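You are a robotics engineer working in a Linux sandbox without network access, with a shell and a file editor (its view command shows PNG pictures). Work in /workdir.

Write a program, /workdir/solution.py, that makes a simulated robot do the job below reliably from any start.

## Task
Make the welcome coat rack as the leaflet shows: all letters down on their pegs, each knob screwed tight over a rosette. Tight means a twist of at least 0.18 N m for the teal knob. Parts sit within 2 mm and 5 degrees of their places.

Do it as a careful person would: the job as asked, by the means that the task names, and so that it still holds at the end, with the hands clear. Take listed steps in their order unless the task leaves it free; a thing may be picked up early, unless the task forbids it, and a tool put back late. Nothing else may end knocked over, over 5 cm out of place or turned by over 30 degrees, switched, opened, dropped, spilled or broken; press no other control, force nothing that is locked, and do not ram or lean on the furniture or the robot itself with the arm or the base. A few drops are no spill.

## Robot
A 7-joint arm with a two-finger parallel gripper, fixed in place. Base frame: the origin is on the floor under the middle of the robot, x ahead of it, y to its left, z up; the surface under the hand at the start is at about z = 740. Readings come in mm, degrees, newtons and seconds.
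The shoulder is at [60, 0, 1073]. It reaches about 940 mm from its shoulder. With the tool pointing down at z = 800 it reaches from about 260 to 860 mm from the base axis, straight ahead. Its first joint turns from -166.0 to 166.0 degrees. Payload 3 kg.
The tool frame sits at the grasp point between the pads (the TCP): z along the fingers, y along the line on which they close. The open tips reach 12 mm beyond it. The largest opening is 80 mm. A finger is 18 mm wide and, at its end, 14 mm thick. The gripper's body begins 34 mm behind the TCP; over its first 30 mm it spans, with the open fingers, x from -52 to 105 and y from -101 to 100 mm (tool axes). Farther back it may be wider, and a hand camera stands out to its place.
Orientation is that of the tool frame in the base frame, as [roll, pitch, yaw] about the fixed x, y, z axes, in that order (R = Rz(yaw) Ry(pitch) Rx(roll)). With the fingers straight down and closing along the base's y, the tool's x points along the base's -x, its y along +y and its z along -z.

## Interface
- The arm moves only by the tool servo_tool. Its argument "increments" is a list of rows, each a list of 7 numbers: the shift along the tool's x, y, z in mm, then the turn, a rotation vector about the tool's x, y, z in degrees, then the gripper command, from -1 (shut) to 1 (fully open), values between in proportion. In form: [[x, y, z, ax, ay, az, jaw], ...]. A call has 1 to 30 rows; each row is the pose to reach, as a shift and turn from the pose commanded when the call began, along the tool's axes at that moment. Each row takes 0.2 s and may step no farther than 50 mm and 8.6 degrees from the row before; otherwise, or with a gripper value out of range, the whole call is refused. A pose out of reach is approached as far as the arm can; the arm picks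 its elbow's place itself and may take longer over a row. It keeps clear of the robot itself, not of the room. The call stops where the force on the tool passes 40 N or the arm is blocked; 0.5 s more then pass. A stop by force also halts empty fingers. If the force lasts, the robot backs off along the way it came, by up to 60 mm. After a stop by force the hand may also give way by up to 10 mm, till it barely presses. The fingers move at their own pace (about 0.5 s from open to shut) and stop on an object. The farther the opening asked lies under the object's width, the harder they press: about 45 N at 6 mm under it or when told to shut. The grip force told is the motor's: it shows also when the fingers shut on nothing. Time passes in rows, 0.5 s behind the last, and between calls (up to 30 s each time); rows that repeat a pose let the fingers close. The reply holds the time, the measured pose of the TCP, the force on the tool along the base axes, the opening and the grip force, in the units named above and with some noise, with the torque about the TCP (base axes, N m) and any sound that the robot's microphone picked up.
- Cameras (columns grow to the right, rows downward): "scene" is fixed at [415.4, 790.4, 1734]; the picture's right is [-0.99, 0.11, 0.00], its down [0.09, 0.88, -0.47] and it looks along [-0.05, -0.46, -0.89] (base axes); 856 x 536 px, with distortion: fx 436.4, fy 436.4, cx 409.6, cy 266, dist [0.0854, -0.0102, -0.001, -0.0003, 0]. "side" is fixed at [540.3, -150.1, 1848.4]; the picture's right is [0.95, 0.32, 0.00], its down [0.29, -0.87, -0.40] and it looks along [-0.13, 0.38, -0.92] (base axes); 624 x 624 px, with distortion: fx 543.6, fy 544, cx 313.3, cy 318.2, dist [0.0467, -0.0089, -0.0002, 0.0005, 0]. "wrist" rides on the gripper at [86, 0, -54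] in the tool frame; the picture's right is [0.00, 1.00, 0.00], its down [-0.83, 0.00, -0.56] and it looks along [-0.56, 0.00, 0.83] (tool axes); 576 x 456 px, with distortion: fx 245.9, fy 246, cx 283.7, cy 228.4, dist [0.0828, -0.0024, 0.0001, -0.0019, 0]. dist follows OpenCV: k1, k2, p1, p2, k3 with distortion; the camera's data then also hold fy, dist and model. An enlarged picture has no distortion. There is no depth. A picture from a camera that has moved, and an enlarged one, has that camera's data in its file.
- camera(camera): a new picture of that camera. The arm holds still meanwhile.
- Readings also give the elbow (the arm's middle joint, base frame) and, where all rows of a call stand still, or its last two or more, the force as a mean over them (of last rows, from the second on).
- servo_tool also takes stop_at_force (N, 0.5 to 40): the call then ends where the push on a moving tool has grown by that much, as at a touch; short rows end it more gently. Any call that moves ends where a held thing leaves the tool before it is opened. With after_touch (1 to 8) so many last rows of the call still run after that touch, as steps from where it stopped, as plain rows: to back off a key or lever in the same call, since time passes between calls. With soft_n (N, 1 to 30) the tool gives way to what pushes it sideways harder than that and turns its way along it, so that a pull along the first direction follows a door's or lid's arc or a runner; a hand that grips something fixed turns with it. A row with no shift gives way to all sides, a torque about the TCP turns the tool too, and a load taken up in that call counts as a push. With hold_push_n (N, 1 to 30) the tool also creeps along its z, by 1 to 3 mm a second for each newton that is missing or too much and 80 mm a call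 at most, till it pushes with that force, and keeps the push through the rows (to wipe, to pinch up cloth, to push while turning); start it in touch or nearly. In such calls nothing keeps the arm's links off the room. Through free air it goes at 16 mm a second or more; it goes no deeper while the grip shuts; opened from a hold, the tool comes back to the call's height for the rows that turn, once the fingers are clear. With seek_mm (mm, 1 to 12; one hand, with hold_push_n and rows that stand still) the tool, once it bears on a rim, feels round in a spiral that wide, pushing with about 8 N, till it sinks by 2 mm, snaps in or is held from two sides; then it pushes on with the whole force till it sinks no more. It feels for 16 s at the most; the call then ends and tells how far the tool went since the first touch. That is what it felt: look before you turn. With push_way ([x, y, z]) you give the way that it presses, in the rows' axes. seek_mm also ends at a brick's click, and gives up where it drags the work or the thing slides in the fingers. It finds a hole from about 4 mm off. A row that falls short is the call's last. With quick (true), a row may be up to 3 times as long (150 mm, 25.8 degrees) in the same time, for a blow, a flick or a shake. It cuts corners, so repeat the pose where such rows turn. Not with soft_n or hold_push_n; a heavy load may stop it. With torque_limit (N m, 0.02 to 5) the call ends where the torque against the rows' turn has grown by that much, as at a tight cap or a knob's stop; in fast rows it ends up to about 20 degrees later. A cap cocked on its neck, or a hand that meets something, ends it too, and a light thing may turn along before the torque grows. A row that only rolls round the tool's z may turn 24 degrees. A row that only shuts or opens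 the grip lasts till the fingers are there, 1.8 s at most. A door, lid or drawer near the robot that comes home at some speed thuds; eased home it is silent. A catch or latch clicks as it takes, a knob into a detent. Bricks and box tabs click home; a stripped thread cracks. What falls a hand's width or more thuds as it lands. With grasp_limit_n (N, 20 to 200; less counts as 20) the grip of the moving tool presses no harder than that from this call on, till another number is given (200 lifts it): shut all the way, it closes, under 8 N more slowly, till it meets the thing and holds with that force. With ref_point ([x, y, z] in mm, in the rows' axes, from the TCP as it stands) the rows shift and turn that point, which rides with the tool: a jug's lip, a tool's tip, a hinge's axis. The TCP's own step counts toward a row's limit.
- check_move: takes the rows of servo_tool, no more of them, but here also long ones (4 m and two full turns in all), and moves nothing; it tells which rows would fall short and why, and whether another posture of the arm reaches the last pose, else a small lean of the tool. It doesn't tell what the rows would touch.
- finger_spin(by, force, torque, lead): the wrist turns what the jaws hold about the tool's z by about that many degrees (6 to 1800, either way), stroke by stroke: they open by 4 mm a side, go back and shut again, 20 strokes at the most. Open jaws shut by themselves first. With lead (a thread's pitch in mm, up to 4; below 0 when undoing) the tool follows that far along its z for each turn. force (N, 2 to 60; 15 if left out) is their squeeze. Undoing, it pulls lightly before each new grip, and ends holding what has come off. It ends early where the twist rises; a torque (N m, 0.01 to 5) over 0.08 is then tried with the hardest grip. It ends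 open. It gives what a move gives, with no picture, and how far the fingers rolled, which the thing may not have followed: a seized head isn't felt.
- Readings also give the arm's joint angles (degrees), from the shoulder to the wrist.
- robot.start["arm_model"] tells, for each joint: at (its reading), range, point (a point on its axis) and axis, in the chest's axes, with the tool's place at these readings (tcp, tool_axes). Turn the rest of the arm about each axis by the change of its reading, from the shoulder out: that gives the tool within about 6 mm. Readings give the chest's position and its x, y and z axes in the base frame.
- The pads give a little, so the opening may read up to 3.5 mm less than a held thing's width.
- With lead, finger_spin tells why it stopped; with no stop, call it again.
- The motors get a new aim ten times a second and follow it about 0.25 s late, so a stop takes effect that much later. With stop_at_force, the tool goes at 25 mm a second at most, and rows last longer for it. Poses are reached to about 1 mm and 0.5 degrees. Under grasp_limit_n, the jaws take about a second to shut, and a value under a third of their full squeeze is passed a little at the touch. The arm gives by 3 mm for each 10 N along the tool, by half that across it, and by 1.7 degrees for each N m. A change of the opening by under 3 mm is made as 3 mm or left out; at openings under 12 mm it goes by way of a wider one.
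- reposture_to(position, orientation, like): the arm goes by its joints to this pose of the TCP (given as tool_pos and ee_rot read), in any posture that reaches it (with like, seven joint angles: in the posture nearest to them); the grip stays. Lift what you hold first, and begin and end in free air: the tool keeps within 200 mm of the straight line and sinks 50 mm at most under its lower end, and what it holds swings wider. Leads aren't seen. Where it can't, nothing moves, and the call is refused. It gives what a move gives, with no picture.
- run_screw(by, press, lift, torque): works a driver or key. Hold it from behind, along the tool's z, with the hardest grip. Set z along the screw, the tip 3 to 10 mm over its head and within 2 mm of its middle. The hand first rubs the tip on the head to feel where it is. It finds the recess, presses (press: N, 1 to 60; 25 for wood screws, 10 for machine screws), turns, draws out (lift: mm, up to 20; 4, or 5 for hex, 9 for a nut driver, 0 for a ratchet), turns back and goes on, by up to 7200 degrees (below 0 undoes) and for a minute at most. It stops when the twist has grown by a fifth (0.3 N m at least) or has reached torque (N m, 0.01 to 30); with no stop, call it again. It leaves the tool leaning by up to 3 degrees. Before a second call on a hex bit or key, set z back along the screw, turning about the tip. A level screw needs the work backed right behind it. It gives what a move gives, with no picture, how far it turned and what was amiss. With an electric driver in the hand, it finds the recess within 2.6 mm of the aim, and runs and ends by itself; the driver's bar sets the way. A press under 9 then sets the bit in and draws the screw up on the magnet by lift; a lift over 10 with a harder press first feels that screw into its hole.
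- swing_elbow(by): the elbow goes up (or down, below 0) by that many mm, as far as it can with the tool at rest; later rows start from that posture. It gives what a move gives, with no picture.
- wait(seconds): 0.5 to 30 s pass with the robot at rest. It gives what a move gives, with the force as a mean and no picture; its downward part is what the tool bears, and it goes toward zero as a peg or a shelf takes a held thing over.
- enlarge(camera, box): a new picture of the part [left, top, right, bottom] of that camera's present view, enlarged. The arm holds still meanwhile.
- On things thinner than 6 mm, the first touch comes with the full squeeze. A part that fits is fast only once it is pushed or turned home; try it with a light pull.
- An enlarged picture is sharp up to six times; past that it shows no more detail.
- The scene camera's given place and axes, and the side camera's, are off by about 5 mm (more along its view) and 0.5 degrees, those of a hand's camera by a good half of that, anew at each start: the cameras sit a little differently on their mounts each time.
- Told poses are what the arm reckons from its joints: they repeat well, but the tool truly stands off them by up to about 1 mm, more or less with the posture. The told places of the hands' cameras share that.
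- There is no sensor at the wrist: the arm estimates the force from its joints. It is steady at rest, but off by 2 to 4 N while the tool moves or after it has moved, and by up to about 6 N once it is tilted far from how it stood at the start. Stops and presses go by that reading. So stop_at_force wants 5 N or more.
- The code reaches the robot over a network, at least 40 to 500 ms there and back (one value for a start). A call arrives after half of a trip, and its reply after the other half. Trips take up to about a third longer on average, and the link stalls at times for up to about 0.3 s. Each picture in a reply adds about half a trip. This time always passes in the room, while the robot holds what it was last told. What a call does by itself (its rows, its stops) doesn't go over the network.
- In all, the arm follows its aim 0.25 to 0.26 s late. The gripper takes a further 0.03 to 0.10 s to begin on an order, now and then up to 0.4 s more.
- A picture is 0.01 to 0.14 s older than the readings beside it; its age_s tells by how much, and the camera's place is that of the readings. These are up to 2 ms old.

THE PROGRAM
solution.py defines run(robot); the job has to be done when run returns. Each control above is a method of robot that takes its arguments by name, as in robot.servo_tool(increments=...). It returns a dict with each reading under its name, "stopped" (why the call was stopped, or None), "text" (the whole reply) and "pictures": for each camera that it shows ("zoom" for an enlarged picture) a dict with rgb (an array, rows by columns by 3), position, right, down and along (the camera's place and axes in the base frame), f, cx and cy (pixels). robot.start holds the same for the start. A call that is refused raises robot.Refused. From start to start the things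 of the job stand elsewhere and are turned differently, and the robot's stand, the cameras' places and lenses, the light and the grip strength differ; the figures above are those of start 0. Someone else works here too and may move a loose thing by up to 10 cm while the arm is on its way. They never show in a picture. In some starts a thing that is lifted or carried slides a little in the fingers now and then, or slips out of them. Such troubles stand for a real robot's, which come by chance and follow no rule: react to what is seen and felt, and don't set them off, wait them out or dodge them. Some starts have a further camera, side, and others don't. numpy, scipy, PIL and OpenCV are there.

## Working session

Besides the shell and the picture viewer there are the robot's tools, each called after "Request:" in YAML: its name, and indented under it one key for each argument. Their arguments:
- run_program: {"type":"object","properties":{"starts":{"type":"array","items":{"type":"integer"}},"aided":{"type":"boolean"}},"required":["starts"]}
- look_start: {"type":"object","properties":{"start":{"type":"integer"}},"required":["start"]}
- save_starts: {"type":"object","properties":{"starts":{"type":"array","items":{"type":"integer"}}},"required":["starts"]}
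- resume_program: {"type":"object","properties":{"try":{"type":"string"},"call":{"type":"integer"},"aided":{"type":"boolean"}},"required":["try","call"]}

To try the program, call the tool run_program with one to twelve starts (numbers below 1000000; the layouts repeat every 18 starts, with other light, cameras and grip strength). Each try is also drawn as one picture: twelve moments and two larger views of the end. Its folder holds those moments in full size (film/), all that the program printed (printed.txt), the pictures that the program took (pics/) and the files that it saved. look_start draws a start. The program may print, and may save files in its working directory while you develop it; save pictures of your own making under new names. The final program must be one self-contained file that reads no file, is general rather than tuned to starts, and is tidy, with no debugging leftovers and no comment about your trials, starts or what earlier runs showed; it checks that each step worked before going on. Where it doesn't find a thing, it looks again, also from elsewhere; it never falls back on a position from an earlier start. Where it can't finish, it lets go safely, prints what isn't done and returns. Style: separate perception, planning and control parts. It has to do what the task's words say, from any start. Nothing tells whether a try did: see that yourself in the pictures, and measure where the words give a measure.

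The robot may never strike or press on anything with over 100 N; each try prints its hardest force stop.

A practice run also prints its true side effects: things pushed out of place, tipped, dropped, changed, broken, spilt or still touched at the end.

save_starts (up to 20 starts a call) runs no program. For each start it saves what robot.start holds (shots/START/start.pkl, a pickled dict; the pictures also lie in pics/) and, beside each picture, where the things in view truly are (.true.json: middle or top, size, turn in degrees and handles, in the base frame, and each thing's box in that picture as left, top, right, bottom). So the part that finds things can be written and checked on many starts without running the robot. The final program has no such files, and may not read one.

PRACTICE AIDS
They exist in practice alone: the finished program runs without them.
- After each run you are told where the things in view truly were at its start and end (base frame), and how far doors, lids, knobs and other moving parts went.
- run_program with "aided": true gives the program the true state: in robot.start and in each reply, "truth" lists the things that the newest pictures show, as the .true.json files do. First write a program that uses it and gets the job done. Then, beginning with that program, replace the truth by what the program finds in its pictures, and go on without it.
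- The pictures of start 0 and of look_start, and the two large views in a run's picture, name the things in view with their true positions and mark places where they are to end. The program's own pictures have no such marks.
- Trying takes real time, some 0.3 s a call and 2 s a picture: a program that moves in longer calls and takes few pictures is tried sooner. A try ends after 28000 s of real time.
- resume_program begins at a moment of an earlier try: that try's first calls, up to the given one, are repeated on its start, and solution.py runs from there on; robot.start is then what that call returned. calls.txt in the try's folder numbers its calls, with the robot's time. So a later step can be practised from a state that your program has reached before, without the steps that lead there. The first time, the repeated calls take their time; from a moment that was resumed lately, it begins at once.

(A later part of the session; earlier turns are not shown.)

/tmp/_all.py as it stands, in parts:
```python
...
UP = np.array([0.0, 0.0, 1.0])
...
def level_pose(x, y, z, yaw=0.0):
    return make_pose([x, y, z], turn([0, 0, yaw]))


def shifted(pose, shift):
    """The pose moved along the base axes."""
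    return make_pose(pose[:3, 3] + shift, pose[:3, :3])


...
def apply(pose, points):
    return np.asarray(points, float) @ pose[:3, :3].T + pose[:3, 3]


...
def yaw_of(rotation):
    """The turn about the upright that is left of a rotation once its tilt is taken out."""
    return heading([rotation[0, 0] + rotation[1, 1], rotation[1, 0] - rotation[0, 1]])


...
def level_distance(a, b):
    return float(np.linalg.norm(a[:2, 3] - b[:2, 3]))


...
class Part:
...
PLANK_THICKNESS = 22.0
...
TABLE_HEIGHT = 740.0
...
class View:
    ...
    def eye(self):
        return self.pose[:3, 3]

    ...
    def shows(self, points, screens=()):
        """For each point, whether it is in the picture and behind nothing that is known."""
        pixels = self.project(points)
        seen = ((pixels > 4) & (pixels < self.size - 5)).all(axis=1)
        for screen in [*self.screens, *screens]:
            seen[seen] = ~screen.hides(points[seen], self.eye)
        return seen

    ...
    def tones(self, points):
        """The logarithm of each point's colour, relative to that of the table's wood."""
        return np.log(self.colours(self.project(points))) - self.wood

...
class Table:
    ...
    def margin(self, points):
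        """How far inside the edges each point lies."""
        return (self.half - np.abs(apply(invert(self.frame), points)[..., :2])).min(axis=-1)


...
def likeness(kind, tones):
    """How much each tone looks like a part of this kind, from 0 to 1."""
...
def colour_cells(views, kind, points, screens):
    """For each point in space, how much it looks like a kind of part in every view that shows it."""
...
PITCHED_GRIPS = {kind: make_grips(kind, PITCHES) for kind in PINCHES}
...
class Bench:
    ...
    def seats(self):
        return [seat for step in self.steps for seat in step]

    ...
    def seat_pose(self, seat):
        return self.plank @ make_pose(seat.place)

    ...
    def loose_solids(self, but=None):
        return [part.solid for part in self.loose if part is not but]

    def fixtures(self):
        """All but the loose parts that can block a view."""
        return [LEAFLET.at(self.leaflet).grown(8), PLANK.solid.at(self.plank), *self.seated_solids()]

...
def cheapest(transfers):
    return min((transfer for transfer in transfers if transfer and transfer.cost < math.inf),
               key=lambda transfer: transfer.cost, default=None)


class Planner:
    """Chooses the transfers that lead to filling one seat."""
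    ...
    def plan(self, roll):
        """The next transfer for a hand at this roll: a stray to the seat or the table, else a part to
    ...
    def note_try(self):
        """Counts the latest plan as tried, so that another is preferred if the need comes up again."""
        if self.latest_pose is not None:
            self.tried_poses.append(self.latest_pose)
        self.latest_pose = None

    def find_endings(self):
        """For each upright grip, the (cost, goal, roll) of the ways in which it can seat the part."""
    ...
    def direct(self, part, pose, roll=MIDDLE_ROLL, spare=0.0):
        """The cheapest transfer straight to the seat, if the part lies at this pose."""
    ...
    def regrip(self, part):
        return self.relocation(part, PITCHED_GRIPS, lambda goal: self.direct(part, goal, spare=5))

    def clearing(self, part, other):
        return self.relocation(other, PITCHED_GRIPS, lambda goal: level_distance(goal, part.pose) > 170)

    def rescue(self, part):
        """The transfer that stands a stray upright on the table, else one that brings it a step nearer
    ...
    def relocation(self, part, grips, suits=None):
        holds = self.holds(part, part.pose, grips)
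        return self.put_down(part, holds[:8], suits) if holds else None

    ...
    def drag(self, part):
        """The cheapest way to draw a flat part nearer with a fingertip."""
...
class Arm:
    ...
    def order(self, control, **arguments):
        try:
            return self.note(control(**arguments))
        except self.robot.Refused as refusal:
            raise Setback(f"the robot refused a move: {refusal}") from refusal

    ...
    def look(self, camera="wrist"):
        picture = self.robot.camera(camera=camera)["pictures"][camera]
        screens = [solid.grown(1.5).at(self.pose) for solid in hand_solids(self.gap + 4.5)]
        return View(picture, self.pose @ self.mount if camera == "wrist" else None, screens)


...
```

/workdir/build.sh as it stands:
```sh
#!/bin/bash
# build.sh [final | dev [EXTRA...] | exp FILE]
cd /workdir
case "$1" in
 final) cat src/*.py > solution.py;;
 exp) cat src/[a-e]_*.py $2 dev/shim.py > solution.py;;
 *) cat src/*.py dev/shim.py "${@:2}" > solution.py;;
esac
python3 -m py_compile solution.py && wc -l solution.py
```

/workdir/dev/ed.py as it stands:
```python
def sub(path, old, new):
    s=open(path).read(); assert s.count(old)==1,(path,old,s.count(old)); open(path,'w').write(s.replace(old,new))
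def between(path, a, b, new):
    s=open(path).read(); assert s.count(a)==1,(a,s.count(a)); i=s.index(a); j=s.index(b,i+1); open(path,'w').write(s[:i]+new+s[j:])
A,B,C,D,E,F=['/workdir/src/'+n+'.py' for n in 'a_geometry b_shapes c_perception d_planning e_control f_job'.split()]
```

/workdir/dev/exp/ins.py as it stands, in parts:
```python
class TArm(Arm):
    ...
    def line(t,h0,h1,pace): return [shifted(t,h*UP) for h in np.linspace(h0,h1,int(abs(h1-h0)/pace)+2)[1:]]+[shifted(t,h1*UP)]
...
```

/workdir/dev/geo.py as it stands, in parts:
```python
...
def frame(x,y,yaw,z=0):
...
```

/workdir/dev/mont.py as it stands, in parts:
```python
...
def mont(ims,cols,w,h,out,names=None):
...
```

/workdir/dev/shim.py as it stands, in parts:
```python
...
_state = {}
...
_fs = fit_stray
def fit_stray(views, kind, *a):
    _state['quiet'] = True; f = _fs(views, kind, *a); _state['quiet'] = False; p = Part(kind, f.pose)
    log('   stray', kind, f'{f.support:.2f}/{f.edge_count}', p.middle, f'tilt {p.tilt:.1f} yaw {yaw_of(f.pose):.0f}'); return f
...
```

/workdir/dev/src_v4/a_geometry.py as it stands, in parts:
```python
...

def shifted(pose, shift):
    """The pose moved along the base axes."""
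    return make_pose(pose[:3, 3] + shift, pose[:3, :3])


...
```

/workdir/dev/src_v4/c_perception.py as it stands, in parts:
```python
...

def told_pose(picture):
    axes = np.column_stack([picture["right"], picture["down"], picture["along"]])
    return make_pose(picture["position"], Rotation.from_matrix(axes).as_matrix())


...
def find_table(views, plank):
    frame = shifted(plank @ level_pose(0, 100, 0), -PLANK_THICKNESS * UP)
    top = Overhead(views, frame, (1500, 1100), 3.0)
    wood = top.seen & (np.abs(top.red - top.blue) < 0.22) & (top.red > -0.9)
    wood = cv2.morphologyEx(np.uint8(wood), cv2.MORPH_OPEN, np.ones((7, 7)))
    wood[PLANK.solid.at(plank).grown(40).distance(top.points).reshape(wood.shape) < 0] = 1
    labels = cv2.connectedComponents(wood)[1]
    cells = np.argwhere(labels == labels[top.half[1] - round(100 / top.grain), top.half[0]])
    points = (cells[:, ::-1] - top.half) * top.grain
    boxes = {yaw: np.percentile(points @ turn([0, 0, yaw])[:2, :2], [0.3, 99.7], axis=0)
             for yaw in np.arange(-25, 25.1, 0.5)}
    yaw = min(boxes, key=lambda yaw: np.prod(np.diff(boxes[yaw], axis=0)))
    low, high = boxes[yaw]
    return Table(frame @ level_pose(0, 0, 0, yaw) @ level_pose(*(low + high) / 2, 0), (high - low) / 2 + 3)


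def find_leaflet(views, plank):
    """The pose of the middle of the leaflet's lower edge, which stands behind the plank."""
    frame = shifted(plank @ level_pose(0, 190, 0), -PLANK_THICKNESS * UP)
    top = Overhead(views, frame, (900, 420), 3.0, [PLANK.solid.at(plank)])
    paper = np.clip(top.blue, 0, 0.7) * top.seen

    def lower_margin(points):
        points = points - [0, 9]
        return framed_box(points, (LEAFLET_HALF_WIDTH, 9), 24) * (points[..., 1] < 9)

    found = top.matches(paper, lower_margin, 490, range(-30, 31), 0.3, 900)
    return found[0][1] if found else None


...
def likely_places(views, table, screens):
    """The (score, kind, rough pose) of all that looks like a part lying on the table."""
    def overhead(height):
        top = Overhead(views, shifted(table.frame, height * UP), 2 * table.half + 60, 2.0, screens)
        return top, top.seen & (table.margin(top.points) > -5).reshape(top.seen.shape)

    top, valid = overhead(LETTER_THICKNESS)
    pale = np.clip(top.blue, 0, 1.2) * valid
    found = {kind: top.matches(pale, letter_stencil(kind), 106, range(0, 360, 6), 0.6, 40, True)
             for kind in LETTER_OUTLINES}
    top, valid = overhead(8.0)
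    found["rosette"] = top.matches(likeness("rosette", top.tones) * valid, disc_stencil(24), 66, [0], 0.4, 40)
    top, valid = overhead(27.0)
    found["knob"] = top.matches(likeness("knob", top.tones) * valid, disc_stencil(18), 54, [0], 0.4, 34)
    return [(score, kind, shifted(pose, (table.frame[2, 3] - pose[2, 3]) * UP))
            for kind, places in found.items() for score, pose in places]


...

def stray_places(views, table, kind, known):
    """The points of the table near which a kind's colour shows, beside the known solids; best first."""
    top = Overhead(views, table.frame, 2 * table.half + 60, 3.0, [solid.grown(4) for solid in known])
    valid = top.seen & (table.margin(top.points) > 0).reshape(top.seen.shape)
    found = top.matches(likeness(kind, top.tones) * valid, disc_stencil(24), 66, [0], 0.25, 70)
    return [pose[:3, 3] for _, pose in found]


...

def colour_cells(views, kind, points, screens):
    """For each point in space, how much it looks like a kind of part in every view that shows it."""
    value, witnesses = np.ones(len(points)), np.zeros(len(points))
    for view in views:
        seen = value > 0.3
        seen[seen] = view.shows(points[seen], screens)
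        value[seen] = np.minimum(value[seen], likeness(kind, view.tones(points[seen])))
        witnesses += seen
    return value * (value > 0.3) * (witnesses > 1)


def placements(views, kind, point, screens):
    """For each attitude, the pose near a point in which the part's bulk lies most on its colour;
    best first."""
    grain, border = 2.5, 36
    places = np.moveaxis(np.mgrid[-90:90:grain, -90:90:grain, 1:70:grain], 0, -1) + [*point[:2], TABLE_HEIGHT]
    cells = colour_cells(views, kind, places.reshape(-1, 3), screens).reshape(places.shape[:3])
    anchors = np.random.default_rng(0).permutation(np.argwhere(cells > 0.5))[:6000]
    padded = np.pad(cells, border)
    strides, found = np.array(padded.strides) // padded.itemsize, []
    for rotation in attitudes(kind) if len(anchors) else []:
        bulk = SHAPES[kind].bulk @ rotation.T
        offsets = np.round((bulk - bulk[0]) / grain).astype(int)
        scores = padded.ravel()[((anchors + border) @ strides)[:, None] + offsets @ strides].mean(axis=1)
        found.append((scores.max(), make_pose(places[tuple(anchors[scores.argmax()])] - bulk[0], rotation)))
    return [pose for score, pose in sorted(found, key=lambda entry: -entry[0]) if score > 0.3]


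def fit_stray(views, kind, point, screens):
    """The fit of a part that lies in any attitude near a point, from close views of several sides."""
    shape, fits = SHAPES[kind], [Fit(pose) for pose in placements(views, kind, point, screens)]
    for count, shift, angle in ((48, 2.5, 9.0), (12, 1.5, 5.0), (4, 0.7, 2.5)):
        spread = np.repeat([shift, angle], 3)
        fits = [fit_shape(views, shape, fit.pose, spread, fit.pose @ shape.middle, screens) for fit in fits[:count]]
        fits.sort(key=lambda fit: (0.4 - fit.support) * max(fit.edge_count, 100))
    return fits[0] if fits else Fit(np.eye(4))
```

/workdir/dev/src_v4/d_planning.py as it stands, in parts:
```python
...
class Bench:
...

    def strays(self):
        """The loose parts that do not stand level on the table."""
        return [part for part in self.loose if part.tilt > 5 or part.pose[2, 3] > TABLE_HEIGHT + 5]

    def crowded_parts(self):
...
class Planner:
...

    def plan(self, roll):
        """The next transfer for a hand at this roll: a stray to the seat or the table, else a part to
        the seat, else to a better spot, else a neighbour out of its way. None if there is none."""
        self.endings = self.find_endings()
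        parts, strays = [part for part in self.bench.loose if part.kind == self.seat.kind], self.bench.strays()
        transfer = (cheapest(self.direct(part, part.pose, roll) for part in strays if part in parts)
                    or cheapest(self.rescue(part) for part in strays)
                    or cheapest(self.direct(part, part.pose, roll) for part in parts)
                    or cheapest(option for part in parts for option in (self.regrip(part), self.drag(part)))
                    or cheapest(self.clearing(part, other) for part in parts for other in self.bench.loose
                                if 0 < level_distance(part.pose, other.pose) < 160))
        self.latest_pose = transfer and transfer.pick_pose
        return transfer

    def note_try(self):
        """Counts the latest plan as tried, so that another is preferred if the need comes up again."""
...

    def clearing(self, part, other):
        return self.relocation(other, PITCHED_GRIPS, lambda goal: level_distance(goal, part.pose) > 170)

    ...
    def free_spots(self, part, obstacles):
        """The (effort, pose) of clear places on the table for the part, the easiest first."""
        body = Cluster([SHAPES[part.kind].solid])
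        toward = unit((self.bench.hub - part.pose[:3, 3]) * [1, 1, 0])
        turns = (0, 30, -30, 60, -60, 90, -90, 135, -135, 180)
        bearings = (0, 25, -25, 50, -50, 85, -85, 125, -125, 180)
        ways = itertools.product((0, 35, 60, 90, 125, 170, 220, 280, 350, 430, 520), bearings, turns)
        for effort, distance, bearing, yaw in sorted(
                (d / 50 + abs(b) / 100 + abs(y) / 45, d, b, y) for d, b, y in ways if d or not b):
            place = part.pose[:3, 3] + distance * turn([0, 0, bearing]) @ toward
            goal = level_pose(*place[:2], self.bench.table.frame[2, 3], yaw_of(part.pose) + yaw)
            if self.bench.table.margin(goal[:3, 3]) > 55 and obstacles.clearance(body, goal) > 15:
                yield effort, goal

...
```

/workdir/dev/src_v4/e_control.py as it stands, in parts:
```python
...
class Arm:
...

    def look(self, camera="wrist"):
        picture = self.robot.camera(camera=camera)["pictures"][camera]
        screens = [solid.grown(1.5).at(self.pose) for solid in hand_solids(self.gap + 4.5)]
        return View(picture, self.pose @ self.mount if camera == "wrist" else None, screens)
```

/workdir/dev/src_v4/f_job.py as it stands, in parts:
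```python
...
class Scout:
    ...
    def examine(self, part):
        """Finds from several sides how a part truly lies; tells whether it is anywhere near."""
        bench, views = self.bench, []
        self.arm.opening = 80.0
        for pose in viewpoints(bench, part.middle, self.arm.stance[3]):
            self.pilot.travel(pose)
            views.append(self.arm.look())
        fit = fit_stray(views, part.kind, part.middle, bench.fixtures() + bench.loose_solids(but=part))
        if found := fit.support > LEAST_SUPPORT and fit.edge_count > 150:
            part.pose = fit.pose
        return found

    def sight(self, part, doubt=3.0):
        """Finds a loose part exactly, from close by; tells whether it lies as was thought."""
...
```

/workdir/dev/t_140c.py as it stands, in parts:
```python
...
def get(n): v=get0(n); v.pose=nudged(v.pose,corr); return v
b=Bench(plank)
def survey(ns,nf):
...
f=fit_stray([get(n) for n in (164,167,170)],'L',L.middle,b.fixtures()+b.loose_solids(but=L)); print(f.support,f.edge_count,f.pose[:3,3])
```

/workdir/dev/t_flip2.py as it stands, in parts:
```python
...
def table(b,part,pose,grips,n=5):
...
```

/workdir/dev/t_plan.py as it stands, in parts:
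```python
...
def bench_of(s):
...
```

```bash
cd /workdir/dev; cat > e6.py <<'EOF'
from ed import *
sub(E,'''    def look(self, camera="wrist"):
        picture''','''    def look(self, camera="wrist"):
        """A view, taken once the arm has come to rest."""
        self.order(self.robot.wait, seconds=0.5)
        picture''')
sub(A,'''def shifted(pose, shift):''','''def shifted(pose, shift):''')
sub(C,'''def told_pose(picture):''','''def table_pose(point, yaw):
    """The level pose on the table top under a point."""
    return level_pose(*point[:2], TABLE_HEIGHT, yaw)


def told_pose(picture):''')
sub(C,'''    frame = shifted(plank @ level_pose(0, 100, 0), -PLANK_THICKNESS * UP)
''','''    frame = table_pose(apply(plank, [0, 100, 0]), yaw_of(plank))
''')
sub(C,'''    frame = shifted(plank @ level_pose(0, 190, 0), -PLANK_THICKNESS * UP)
''','''    frame = table_pose(apply(plank, [0, 190, 0]), yaw_of(plank))
''')
sub(C,'''    return [(score, kind, shifted(pose, (table.frame[2, 3] - pose[2, 3]) * UP))
''','''    return [(score, kind, table_pose(pose[:3, 3], yaw_of(pose)))
''')
between(C,'def colour_cells(','    anchors = ','''def colour_cells(views, table, kind, points, screens):
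    """For each point in space, how much it looks like a kind of part in every view that shows it. One
    of these views has to show it against the table, as the floor may have any colour."""
    value, witnesses, backed = np.ones(len(points)), np.zeros(len(points)), np.zeros(len(points), bool)
    for view in views:
        seen = value > 0.3
        seen[seen] = view.shows(points[seen], screens)
        value[seen] = np.minimum(value[seen], likeness(kind, view.tones(points[seen])))
        witnesses += seen
        sight = points[seen] - view.eye
        backed[seen] |= table.margin(view.eye + sight * (TABLE_HEIGHT - view.eye[2]) / sight[:, 2:]) > 5
    return value * (value > 0.3) * (witnesses > 1) * backed


def placements(views, table, kind, point, screens):
    """For each attitude, the pose near a point in which the part's bulk lies most on its colour;
    best first."""
    grain, border = 2.5, 36
    places = np.moveaxis(np.mgrid[-90:90:grain, -90:90:grain, 1:70:grain], 0, -1) + [*point[:2], TABLE_HEIGHT]
    cells = colour_cells(views, table, kind, places.reshape(-1, 3), screens).reshape(places.shape[:3])
''')
sub(C,'def fit_stray(views, kind, point, screens):','def fit_stray(views, table, kind, point, screens):')
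sub(C,'placements(views, kind, point, screens)]','placements(views, table, kind, point, screens)]')
sub(F,'fit_stray(views, part.kind,','fit_stray(views, bench.table, part.kind,')
sub(F,'''            part.pose = fit.pose
        return found''','''            part.pose = fit.pose
            if not is_stray(part):
                part.pose = table_pose(part.middle, yaw_of(part.pose))
        return found''')
sub(D,'''    def strays(self):
        """The loose parts that do not stand level on the table."""
        return [part for part in self.loose if part.tilt > 5 or part.pose[2, 3] > TABLE_HEIGHT + 5]
''','''    def strays(self):
        return [part for part in self.loose if is_stray(part)]
''')
sub(C,'''def stray_places(''','''def is_stray(part):
    """Whether a part does not stand level on the table."""
    return part.tilt > 5 or part.pose[2, 3] > TABLE_HEIGHT + 5


def stray_places(''')
sub(D,'goal = level_pose(*place[:2], self.bench.table.frame[2, 3], yaw_of(part.pose) + yaw)','goal = table_pose(place, yaw_of(part.pose) + yaw)')
between(D,'    def plan(self, roll):','        self.latest_pose = transfer and','''    def plan(self, roll):
        """The next transfer for a hand at this roll: a stray to the seat or the table, else a part to
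        the seat, else to a better spot, else a neighbour of the part or the seat out of the way. None if
        there is none."""
        self.endings = self.find_endings()
        loose, strays = self.bench.loose, self.bench.strays()
        parts = [part for part in loose if part.kind == self.seat.kind and self.endings]
        hemmed_in = [part.pose for part in parts] if self.endings else [self.bench.seat_pose(self.seat)]
        transfer = (cheapest(self.direct(part, part.pose, roll) for part in strays if part in parts)
                    or cheapest(self.rescue(part) for part in strays)
                    or cheapest(self.direct(part, part.pose, roll) for part in parts)
                    or cheapest(option for part in parts for option in (self.regrip(part), self.drag(part)))
                    or cheapest(self.clearing(place, other) for place in hemmed_in for other in loose
                                if 0 < level_distance(place, other.pose) < 160))
''')
sub(D,'''    def clearing(self, part, other):
        return self.relocation(other, PITCHED_GRIPS, lambda goal: level_distance(goal, part.pose) > 170)''','''    def clearing(self, place, other):
        return self.relocation(other, PITCHED_GRIPS, lambda goal: level_distance(goal, place) > 170)''')
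sub('/workdir/dev/shim.py','''def fit_stray(views, kind, *a):
    _state['quiet'] = True; f = _fs(views, kind, *a)''','''def fit_stray(views, table, kind, *a):
    _state['quiet'] = True; f = _fs(views, table, kind, *a)''')
EOF
python3 e6.py; cd ..; ./build.sh final; awk 'length>120{print FILENAME": "FNR}' src/*.py; cd dev
cat > t_140e.py <<'EOF'
exec(open('t_140c.py').read().split("survey((67")[0])
survey((175,177,179,181,183,185),2)
L=[p for p in b.loose if p.kind=='L'][0]
for ns,pt in (((164,167,170),L.middle),((164,167,170),L.middle+[20,15,0]),((227,230,233),np.array([235,560,748.])),((302,305,308),np.array([184,513,748.])),((305,308,311),np.array([184,513,748.]))):
    t0=time.time(); f=fit_stray([get(n) for n in ns],b.table,'L',pt,b.fixtures()+b.loose_solids(but=L)); p=Part('L',f.pose); print(ns,round(f.support,2),f.edge_count,f.pose[:3,3],round(p.tilt,1),round(yaw_of(f.pose)),'%.1fs'%(time.time()-t0))
EOF
python3 t_140e.py; cat t_stray.py | head -30
```

```text
2001 solution.py
[(np.float64(0.96), 472), (np.float64(0.97), 229), (np.float64(1.0), 206), (np.float64(0.97), 206)]
corr [ 0.3  -0.44  4.24 -0.13 -0.02  0.03] plank [-1.88  0.96 -0.13 -0.25  0.05  0.01]
plank 0.97 [-1.94  0.9  -0.3  -0.25 -0.05 -0.06]
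 table [ -1.82 106.9  -22.     0.     0.    -0.06] [477. 309.] leaflet [ 79.27 199.82 -22.     0.     0.    -0.06]
[('E', 300.6, 293.5, 740.0, -151), ('M', 215.7, 368.8, 740.0, 41), ('O', 179.1, 473.0, 740.0, -107), ('C', 476.8, 590.4, 740.0, 45), ('W', 335.1, 536.4, 740.0, 30), ('E', 299.4, 447.5, 740.0, -152), ('L', 408.4, 677.0, 740.0, -45), ('rosette', 559.3, 24.9, 740.0, -39), ('knob', 694.5, -123.1, 740.0, -45), ('rosette', 602.6, 367.2, 740.0, -32), ('rosette', 788.9, 106.3, 740.0, -33), ('knob', 668.8, -30.1, 740.0, -45), ('knob', 720.1, 266.8, 740.0, -45)]
plank 0.94 [-1.47  1.05 -0.35 -0.3  -0.03 -0.06]
 table [ -1.82 106.9  -22.     0.     0.    -0.06] [477. 309.] leaflet [ 79.72 199.97 -22.     0.     0.    -0.06]
[('E', 300.7, 293.4, 740.0, -151), ('M', 215.8, 368.5, 740.0, 41), ('O', 179.2, 472.7, 740.0, -107), ('L', 361.1, 641.1, 740.0, -69), ('C', 476.9, 590.3, 740.0, 45), ('rosette', 559.6, 24.8, 740.0, -40), ('knob', 694.1, -123.1, 740.0, -45), ('knob', 719.8, 266.7, 740.0, -45), ('rosette', 602.5, 366.7, 740.0, -32), ('rosette', 789.3, 106.1, 740.0, -30), ('knob', 668.5, -30.1, 740.0, -45)]
(164, 167, 170) 0.88 411 [360.85 641.68 739.34] 0.2 -69 4.7s
(164, 167, 170) 0.88 411 [360.85 641.68 739.34] 0.2 -69 4.9s
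(227, 230, 233) 0.88 451 [231.29 552.7  739.52] 0.3 -108 5.0s
(302, 305, 308) 0.94 409 [182.74 513.58 739.53] 0.4 -111 5.2s
(305, 308, 311) 0.87 410 [182.9  513.58 739.56] 0.2 -111 5.3s
from drops import *
def screens_of(b): return [LEAFLET.at(b.leaflet).grown(4), PLANK.solid.at(b.plank), *b.seated_solids(), *b.loose_solids()]
def draw(v,shape,pose,screens,c):
    im,M=crop(v,c,size=200); px,n,sc,m=expected_edges(v,shape,pose,pose,screens)
    if len(px):
        off=nearest_edges(v,px,n,1.5+2.5*sc)
        for p,o,s in zip(px,off,sc):
            q=M@[*p,1]; cv2.circle(im,(int(q[0]*16),int(q[1]*16)),10,(0,255,0) if abs(o)<s else (0,0,255),-1,cv2.LINE_AA,4)
    return im
if __name__=='__main__':
  ims=[]; D=drops(sys.argv[1]); sel=[int(a) for a in sys.argv[2:]] or range(len(D))
  for i in sel:
    d=D[i]; c=np.array(d['truth']['centre']); b=bench_at(d['run'],d['near'][0]); sc=screens_of(b); k=d['kind']
    far=[load(d['run'],n) for n in d['far'][:6]]; near=[load(d['run'],n) for n in d['near']]
    t0=time.time(); errs=[int(np.linalg.norm(p[:2]-c[:2])) for p in stray_places(far,b.table,k,[LEAFLET.at(b.leaflet),*b.seated_solids(),*b.loose_solids()])][:4]
    t1=time.time(); f=fit_stray(near,k,c+[8,-8,0],sc); t2=time.time()
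    print(i,d['run'],k,'far',errs,'%.0fs'%(t1-t0),'| sup %.2f/%d'%(f.support,f.edge_count),'err',(f.pose@SHAPES[k].middle)[:3,3]-c,'tilt %.1f'%angle_between(f.pose[:3,2],UP),d['truth']['tilt'],'yaw %.0f'%heading(f.pose[:3,0]),d['truth']['yaw'],'%.0fs'%(t2-t1),flush=True)
    if f.support>.5:
        part=Part(k,f.pose); b.loose.append(part); t0=time.time(); P=Planner(b,[s for s in b.seats if not s.filled and s.kind==k][0]); line=[]
        for _ in range(5):
            t=P.plan(180)
            if not t or t.part is not part: line.append('OTHER' if t else 'NONE'); break
            P.tried_poses.append(t.pick_pose); line.append(f'c{t.cost:.0f} {to_stance(t.pick_pose)[3:].round()}>{to_stance(t.goal@t.grip.pose)[3:].round()} d{level_distance(t.goal,part.pose):.0f}'+' SEAT'*bool(t.seat)); part.pose=t.goal
            if t.seat or not b.strays(): break
        print('     ',' | '.join(line),'%.0fs'%(time.time()-t0),flush=True)
    ims+=[draw(v,SHAPES[k],f.pose,sc,c) for v in (near+near)[:3]]
  mont(ims,6,200,200,'/tmp/m.png')
```

```bash
cd /workdir/dev; cat drops.py | head -24; sed -i 's/fit_stray(near,k,/fit_stray(near,b.table,k,/; s/if f.support>.5:/if 0:/' t_stray.py; grep -l "DROP" ../runs/*/log.txt | tr '\n' ' '; cat > t_block.py <<'EOF'
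from t_plan import *
for s in (14,4,11):
  for k,y in ((2,100),(2,75),(3,100)):
    b=bench_of(s)
    for seat in b.seats[:k]:
        seat.filled=True; b.loose.remove([p for p in b.loose if p.kind==seat.kind][0])
    kn=[p for p in b.loose if p.kind=='knob'][0]
    kn.pose=table_pose(apply(b.plank,[b.seats[k].place[0]-11*(k==2),y,0]),0)
    if y<90: kn.pose=shifted(kn.pose,22*UP)
    P=Planner(b,b.seats[k]); line=[]; t0=time.time()
    for _ in range(5):
        t=P.plan(180)
        if t is None: line.append('NONE'); break
        line.append(f'e{len(P.endings)} {t.part.kind}{"*"*(t.part is kn)} {"seat" if t.seat else "hook" if t.grip.hooks else "reloc"} c{t.cost:.0f}'); P.note_try()
        if t.seat: break
        t.part.pose=t.goal
    print(s,k,y,' | '.join(line),'%.0fs'%(time.time()-t0),flush=True)
EOF
timeout 500 python3 t_block.py
```

```text
from lib import *
import re,ast
def drops(pattern):
    out=[]
    for d in sorted(glob.glob(f'/workdir/runs/{pattern}')):
        for l in open(d+'/log.txt'):
            if l.startswith('DROP'):
                _,k,a,b,c,x=l.split(' ',5); a,b,c=int(a),int(b),int(c); run=os.path.basename(d)
                have=lambda lo,hi:[n for n in range(lo+1,hi+1) if os.path.exists(f'{d}/v{n:04d}.pkl')]
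                out.append(dict(run=run,kind=k,far=have(a,b),near=have(b,c),truth=ast.literal_eval(x.strip())))
    return out
def bench_at(run,n):
    b=pickle.load(open(f'/workdir/runs/{run}/v{n:04d}.pkl','rb'))['bench']
    B=Bench(b['plank'],table=Table(*b['table']),leaflet=b['leaflet'],loose=[Part(k,p) for k,p in b['loose']])
    for s,f in zip(B.seats,b['filled']): s.filled=f
    B.hint=b['hint']; return B
def crop(v,c,r=55,size=200):
    p=v.project(np.array([c],float))[0]; h=r*v.focal[0]/np.linalg.norm(v.eye-c); s=size/2/h
    M=np.array([[s,0,size/2-s*p[0]],[0,s,size/2-s*p[1]]]); return cv2.warpAffine(v.rgb[:,:,::-1],M,(size,size),flags=cv2.INTER_CUBIC),M
if __name__=='__main__':
    ims=[]
    for d in drops(sys.argv[1]):
        c=np.array(d['truth']['centre']); ns=[d['far'][-1]]+d['near']; ns+=[ns[-1]]*(4-len(ns))
        for n in ns[:4]:
../runs/019_start3/log.txt ../runs/019_start4/log.txt ../runs/020_start3/log.txt ../runs/020_start4/log.txt ../runs/020_start6/log.txt ../runs/021_start4/log.txt ../runs/021_start6/log.txt ../runs/022_start0/log.txt ../runs/022_start10/log.txt ../runs/022_start7/log.txt ../runs/043_start11/log.txt ../runs/043_start16/log.txt ../runs/043_start4/log.txt ../runs/043_start6/log.txt ../runs/044_start11/log.txt ../runs/044_start16/log.txt ../runs/044_start4/log.txt 14 2 100 e0 knob* reloc c6 | e2 L seat c3 1s
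14 2 75 e0 knob* reloc c3 | e2 L seat c3 1s
14 3 100 e8 C seat c5 0s
4 2 100 e0 knob* reloc c9 | e2 L seat c3 1s
4 2 75 e0 knob* reloc c2 | e2 L seat c3 1s
4 3 100 e7 C seat c6 0s
11 2 100 e0 knob* reloc c7 | e2 L seat c5 0s
11 2 75 e0 knob* reloc c6 | e2 L seat c5 1s
11 3 100 e6 C seat c5 0s
```

```bash
cd /workdir/dev; (timeout 560 python3 t_stray.py '020_*' 2>&1 | cut -c1-130 > /tmp/s1.txt &) ; timeout 560 python3 t_stray.py '022_*' 2>&1 | cut -c1-130; sleep 20; cat /tmp/s1.txt
```

```text
Traceback (most recent call last):
  File "/workdir/dev/t_stray.py", line 27, in <module>
    mont(ims,6,200,200,'/tmp/m.png')
    ~~~~^^^^^^^^^^^^^^^^^^^^^^^^^^^^
  File "/workdir/dev/mont.py", line 12, in mont
    cv2.imwrite(out,np.vstack([np.hstack(t[i:i+cols]) for i in range(0,len(t),cols)]))
                    ~~~~~~~~~^^^^^^^^^^^^^^^^^^^^^^^^^^^^^^^^^^^^^^^^^^^^^^^^^^^^^^^^
ValueError: need at least one array to concatenate
Traceback (most recent call last):
  File "/workdir/dev/t_stray.py", line 27, in <module>
    mont(ims,6,200,200,'/tmp/m.png')
    ~~~~^^^^^^^^^^^^^^^^^^^^^^^^^^^^
  File "/workdir/dev/mont.py", line 12, in mont
    cv2.imwrite(out,np.vstack([np.hstack(t[i:i+cols]) for i in range(0,len(t),cols)]))
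                    ~~~~~~~~~^^^^^^^^^^^^^^^^^^^^^^^^^^^^^^^^^^^^^^^^^^^^^^^^^^^^^^^^
ValueError: need at least one array to concatenate
```

```bash
cd /workdir/dev; python3 - <<'EOF'
import glob,cv2
from mont import mont
ims=[]
for s in range(131,140):
    f=sorted(glob.glob(f'/workdir/runs/045_start{s}/pics/*wrist.png'))[-1]; im=cv2.imread(f); cv2.putText(im,f'{s} {f[-13:-10]}',(5,30),0,1,(0,255,255),2); ims.append(im)
mont(ims,3,432,342,'/tmp/m3.png')
EOF
```

```text
(no output)
```

View /tmp/m3.png

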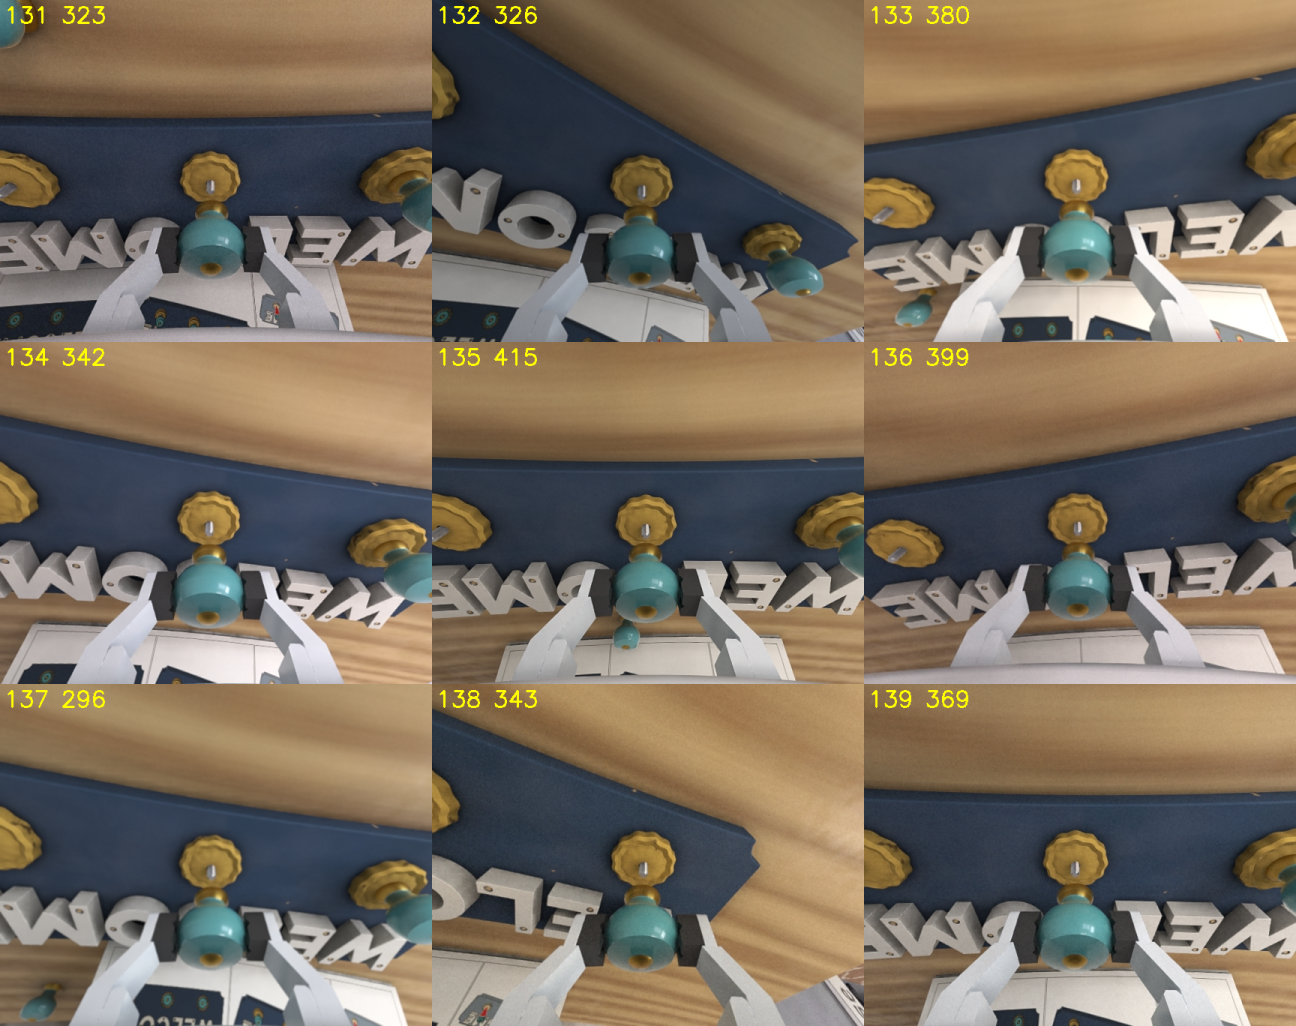

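```bash
cd /workdir/runs; for s in $(seq 131 140); do echo "$s last picture $(stat -c %y 045_start$s/pics | cut -c12-19)"; done; stat -c '%y %n' 045_start140/film.png; grep -l "^DROP" */log.txt; grep -c "^DROP" 019*/log.txt 018*/log.txt 2>/dev/null; grep -h "DROP" 020_start3/log.txt | head -2 | cut -c1-200
```

```text
131 last picture 05:02:17
132 last picture 05:01:25
133 last picture 05:02:48
134 last picture 05:01:44
135 last picture 05:03:49
136 last picture 05:03:46
137 last picture 05:01:24
138 last picture 04:58:26
139 last picture 05:02:33
140 last picture 04:58:57
1970-01-01 00:00:00.000000000 +0000 045_start140/film.png
019_start3/log.txt
019_start4/log.txt
019_start3/log.txt:5
019_start4/log.txt:8
018_start1/log.txt:0
018_start15/log.txt:0
018_start16/log.txt:0
018_start17/log.txt:0
018_start2/log.txt:0
FORCED DROP L [-129.7    22.31   38.8 ]
FORCED DROP E [-35.01  53.9   37.18]
```

```bash
cd /workdir/dev; (timeout 500 python3 t_stray.py '019_start3' 2>&1 | cut -c1-130 > /tmp/s1.txt &) ; timeout 500 python3 t_stray.py '019_start4' 2>&1 | cut -c1-130; cat /tmp/s1.txt; cd ..; ./build.sh final; cp solution.py dev/final_v5.py; rm -rf dev/src_v5; cp -r src dev/src_v5
```

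```text
0 019_start4 W far [16] 3s | sup 0.93/580 err [-0.18  0.66  0.2 ] tilt 0.2 0 yaw -36 -35.0 16s
1 019_start4 L far [9, 163] 2s | sup 0.94/377 err [-0.22 -0.08  0.24] tilt 0.4 0 yaw -67 -67.0 11s
2 019_start4 M far [17, 87, 218] 2s | sup 0.90/694 err [-0.43  0.21  0.52] tilt 27.8 28 yaw -106 -106.0 17s
3 019_start4 rosette far [3] 3s | sup 0.67/331 err [-0.24 -0.32  0.37] tilt 178.6 180 yaw -120 -119.0 8s
4 019_start4 rosette far [375, 3] 1s | sup 0.73/572 err [-0.11 -0.13  0.15] tilt 0.2 0 yaw 11 -169.0 4s
5 019_start4 knob far [9] 1s | sup 0.84/352 err [-0.41 -0.26 -0.21] tilt 71.7 72 yaw 9 -103.0 4s
6 019_start4 knob far [219, 8] 1s | sup 0.87/494 err [-0.06 -0.53  0.04] tilt 41.2 41 yaw 4 166.0 4s
7 019_start4 knob far [4, 384, 177] 0s | sup 0.83/376 err [-0.41  0.37  0.01] tilt 179.7 180 yaw 0 -122.0 4s
0 019_start3 rosette far [12] 2s | sup 0.72/568 err [-0.38  0.49  0.27] tilt 0.5 0 yaw 6 36.0 11s
1 019_start3 rosette far [4, 169] 2s | sup 0.70/600 err [0.02 0.18 0.06] tilt 46.6 46 yaw 12 -123.0 10s
2 019_start3 knob far [2] 2s | sup 0.87/423 err [0.33 0.65 0.34] tilt 0.3 0 yaw 9 133.0 11s
3 019_start3 knob far [234, 9] 1s | sup 0.73/461 err [ 0.38  0.92 -0.12] tilt 71.8 72 yaw -13 164.0 10s
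4 019_start3 knob far [4, 299, 160] 1s | sup 0.72/367 err [-0.34 -0.08  0.19] tilt 179.0 180 yaw 11 73.0 9s
2001 solution.py
```

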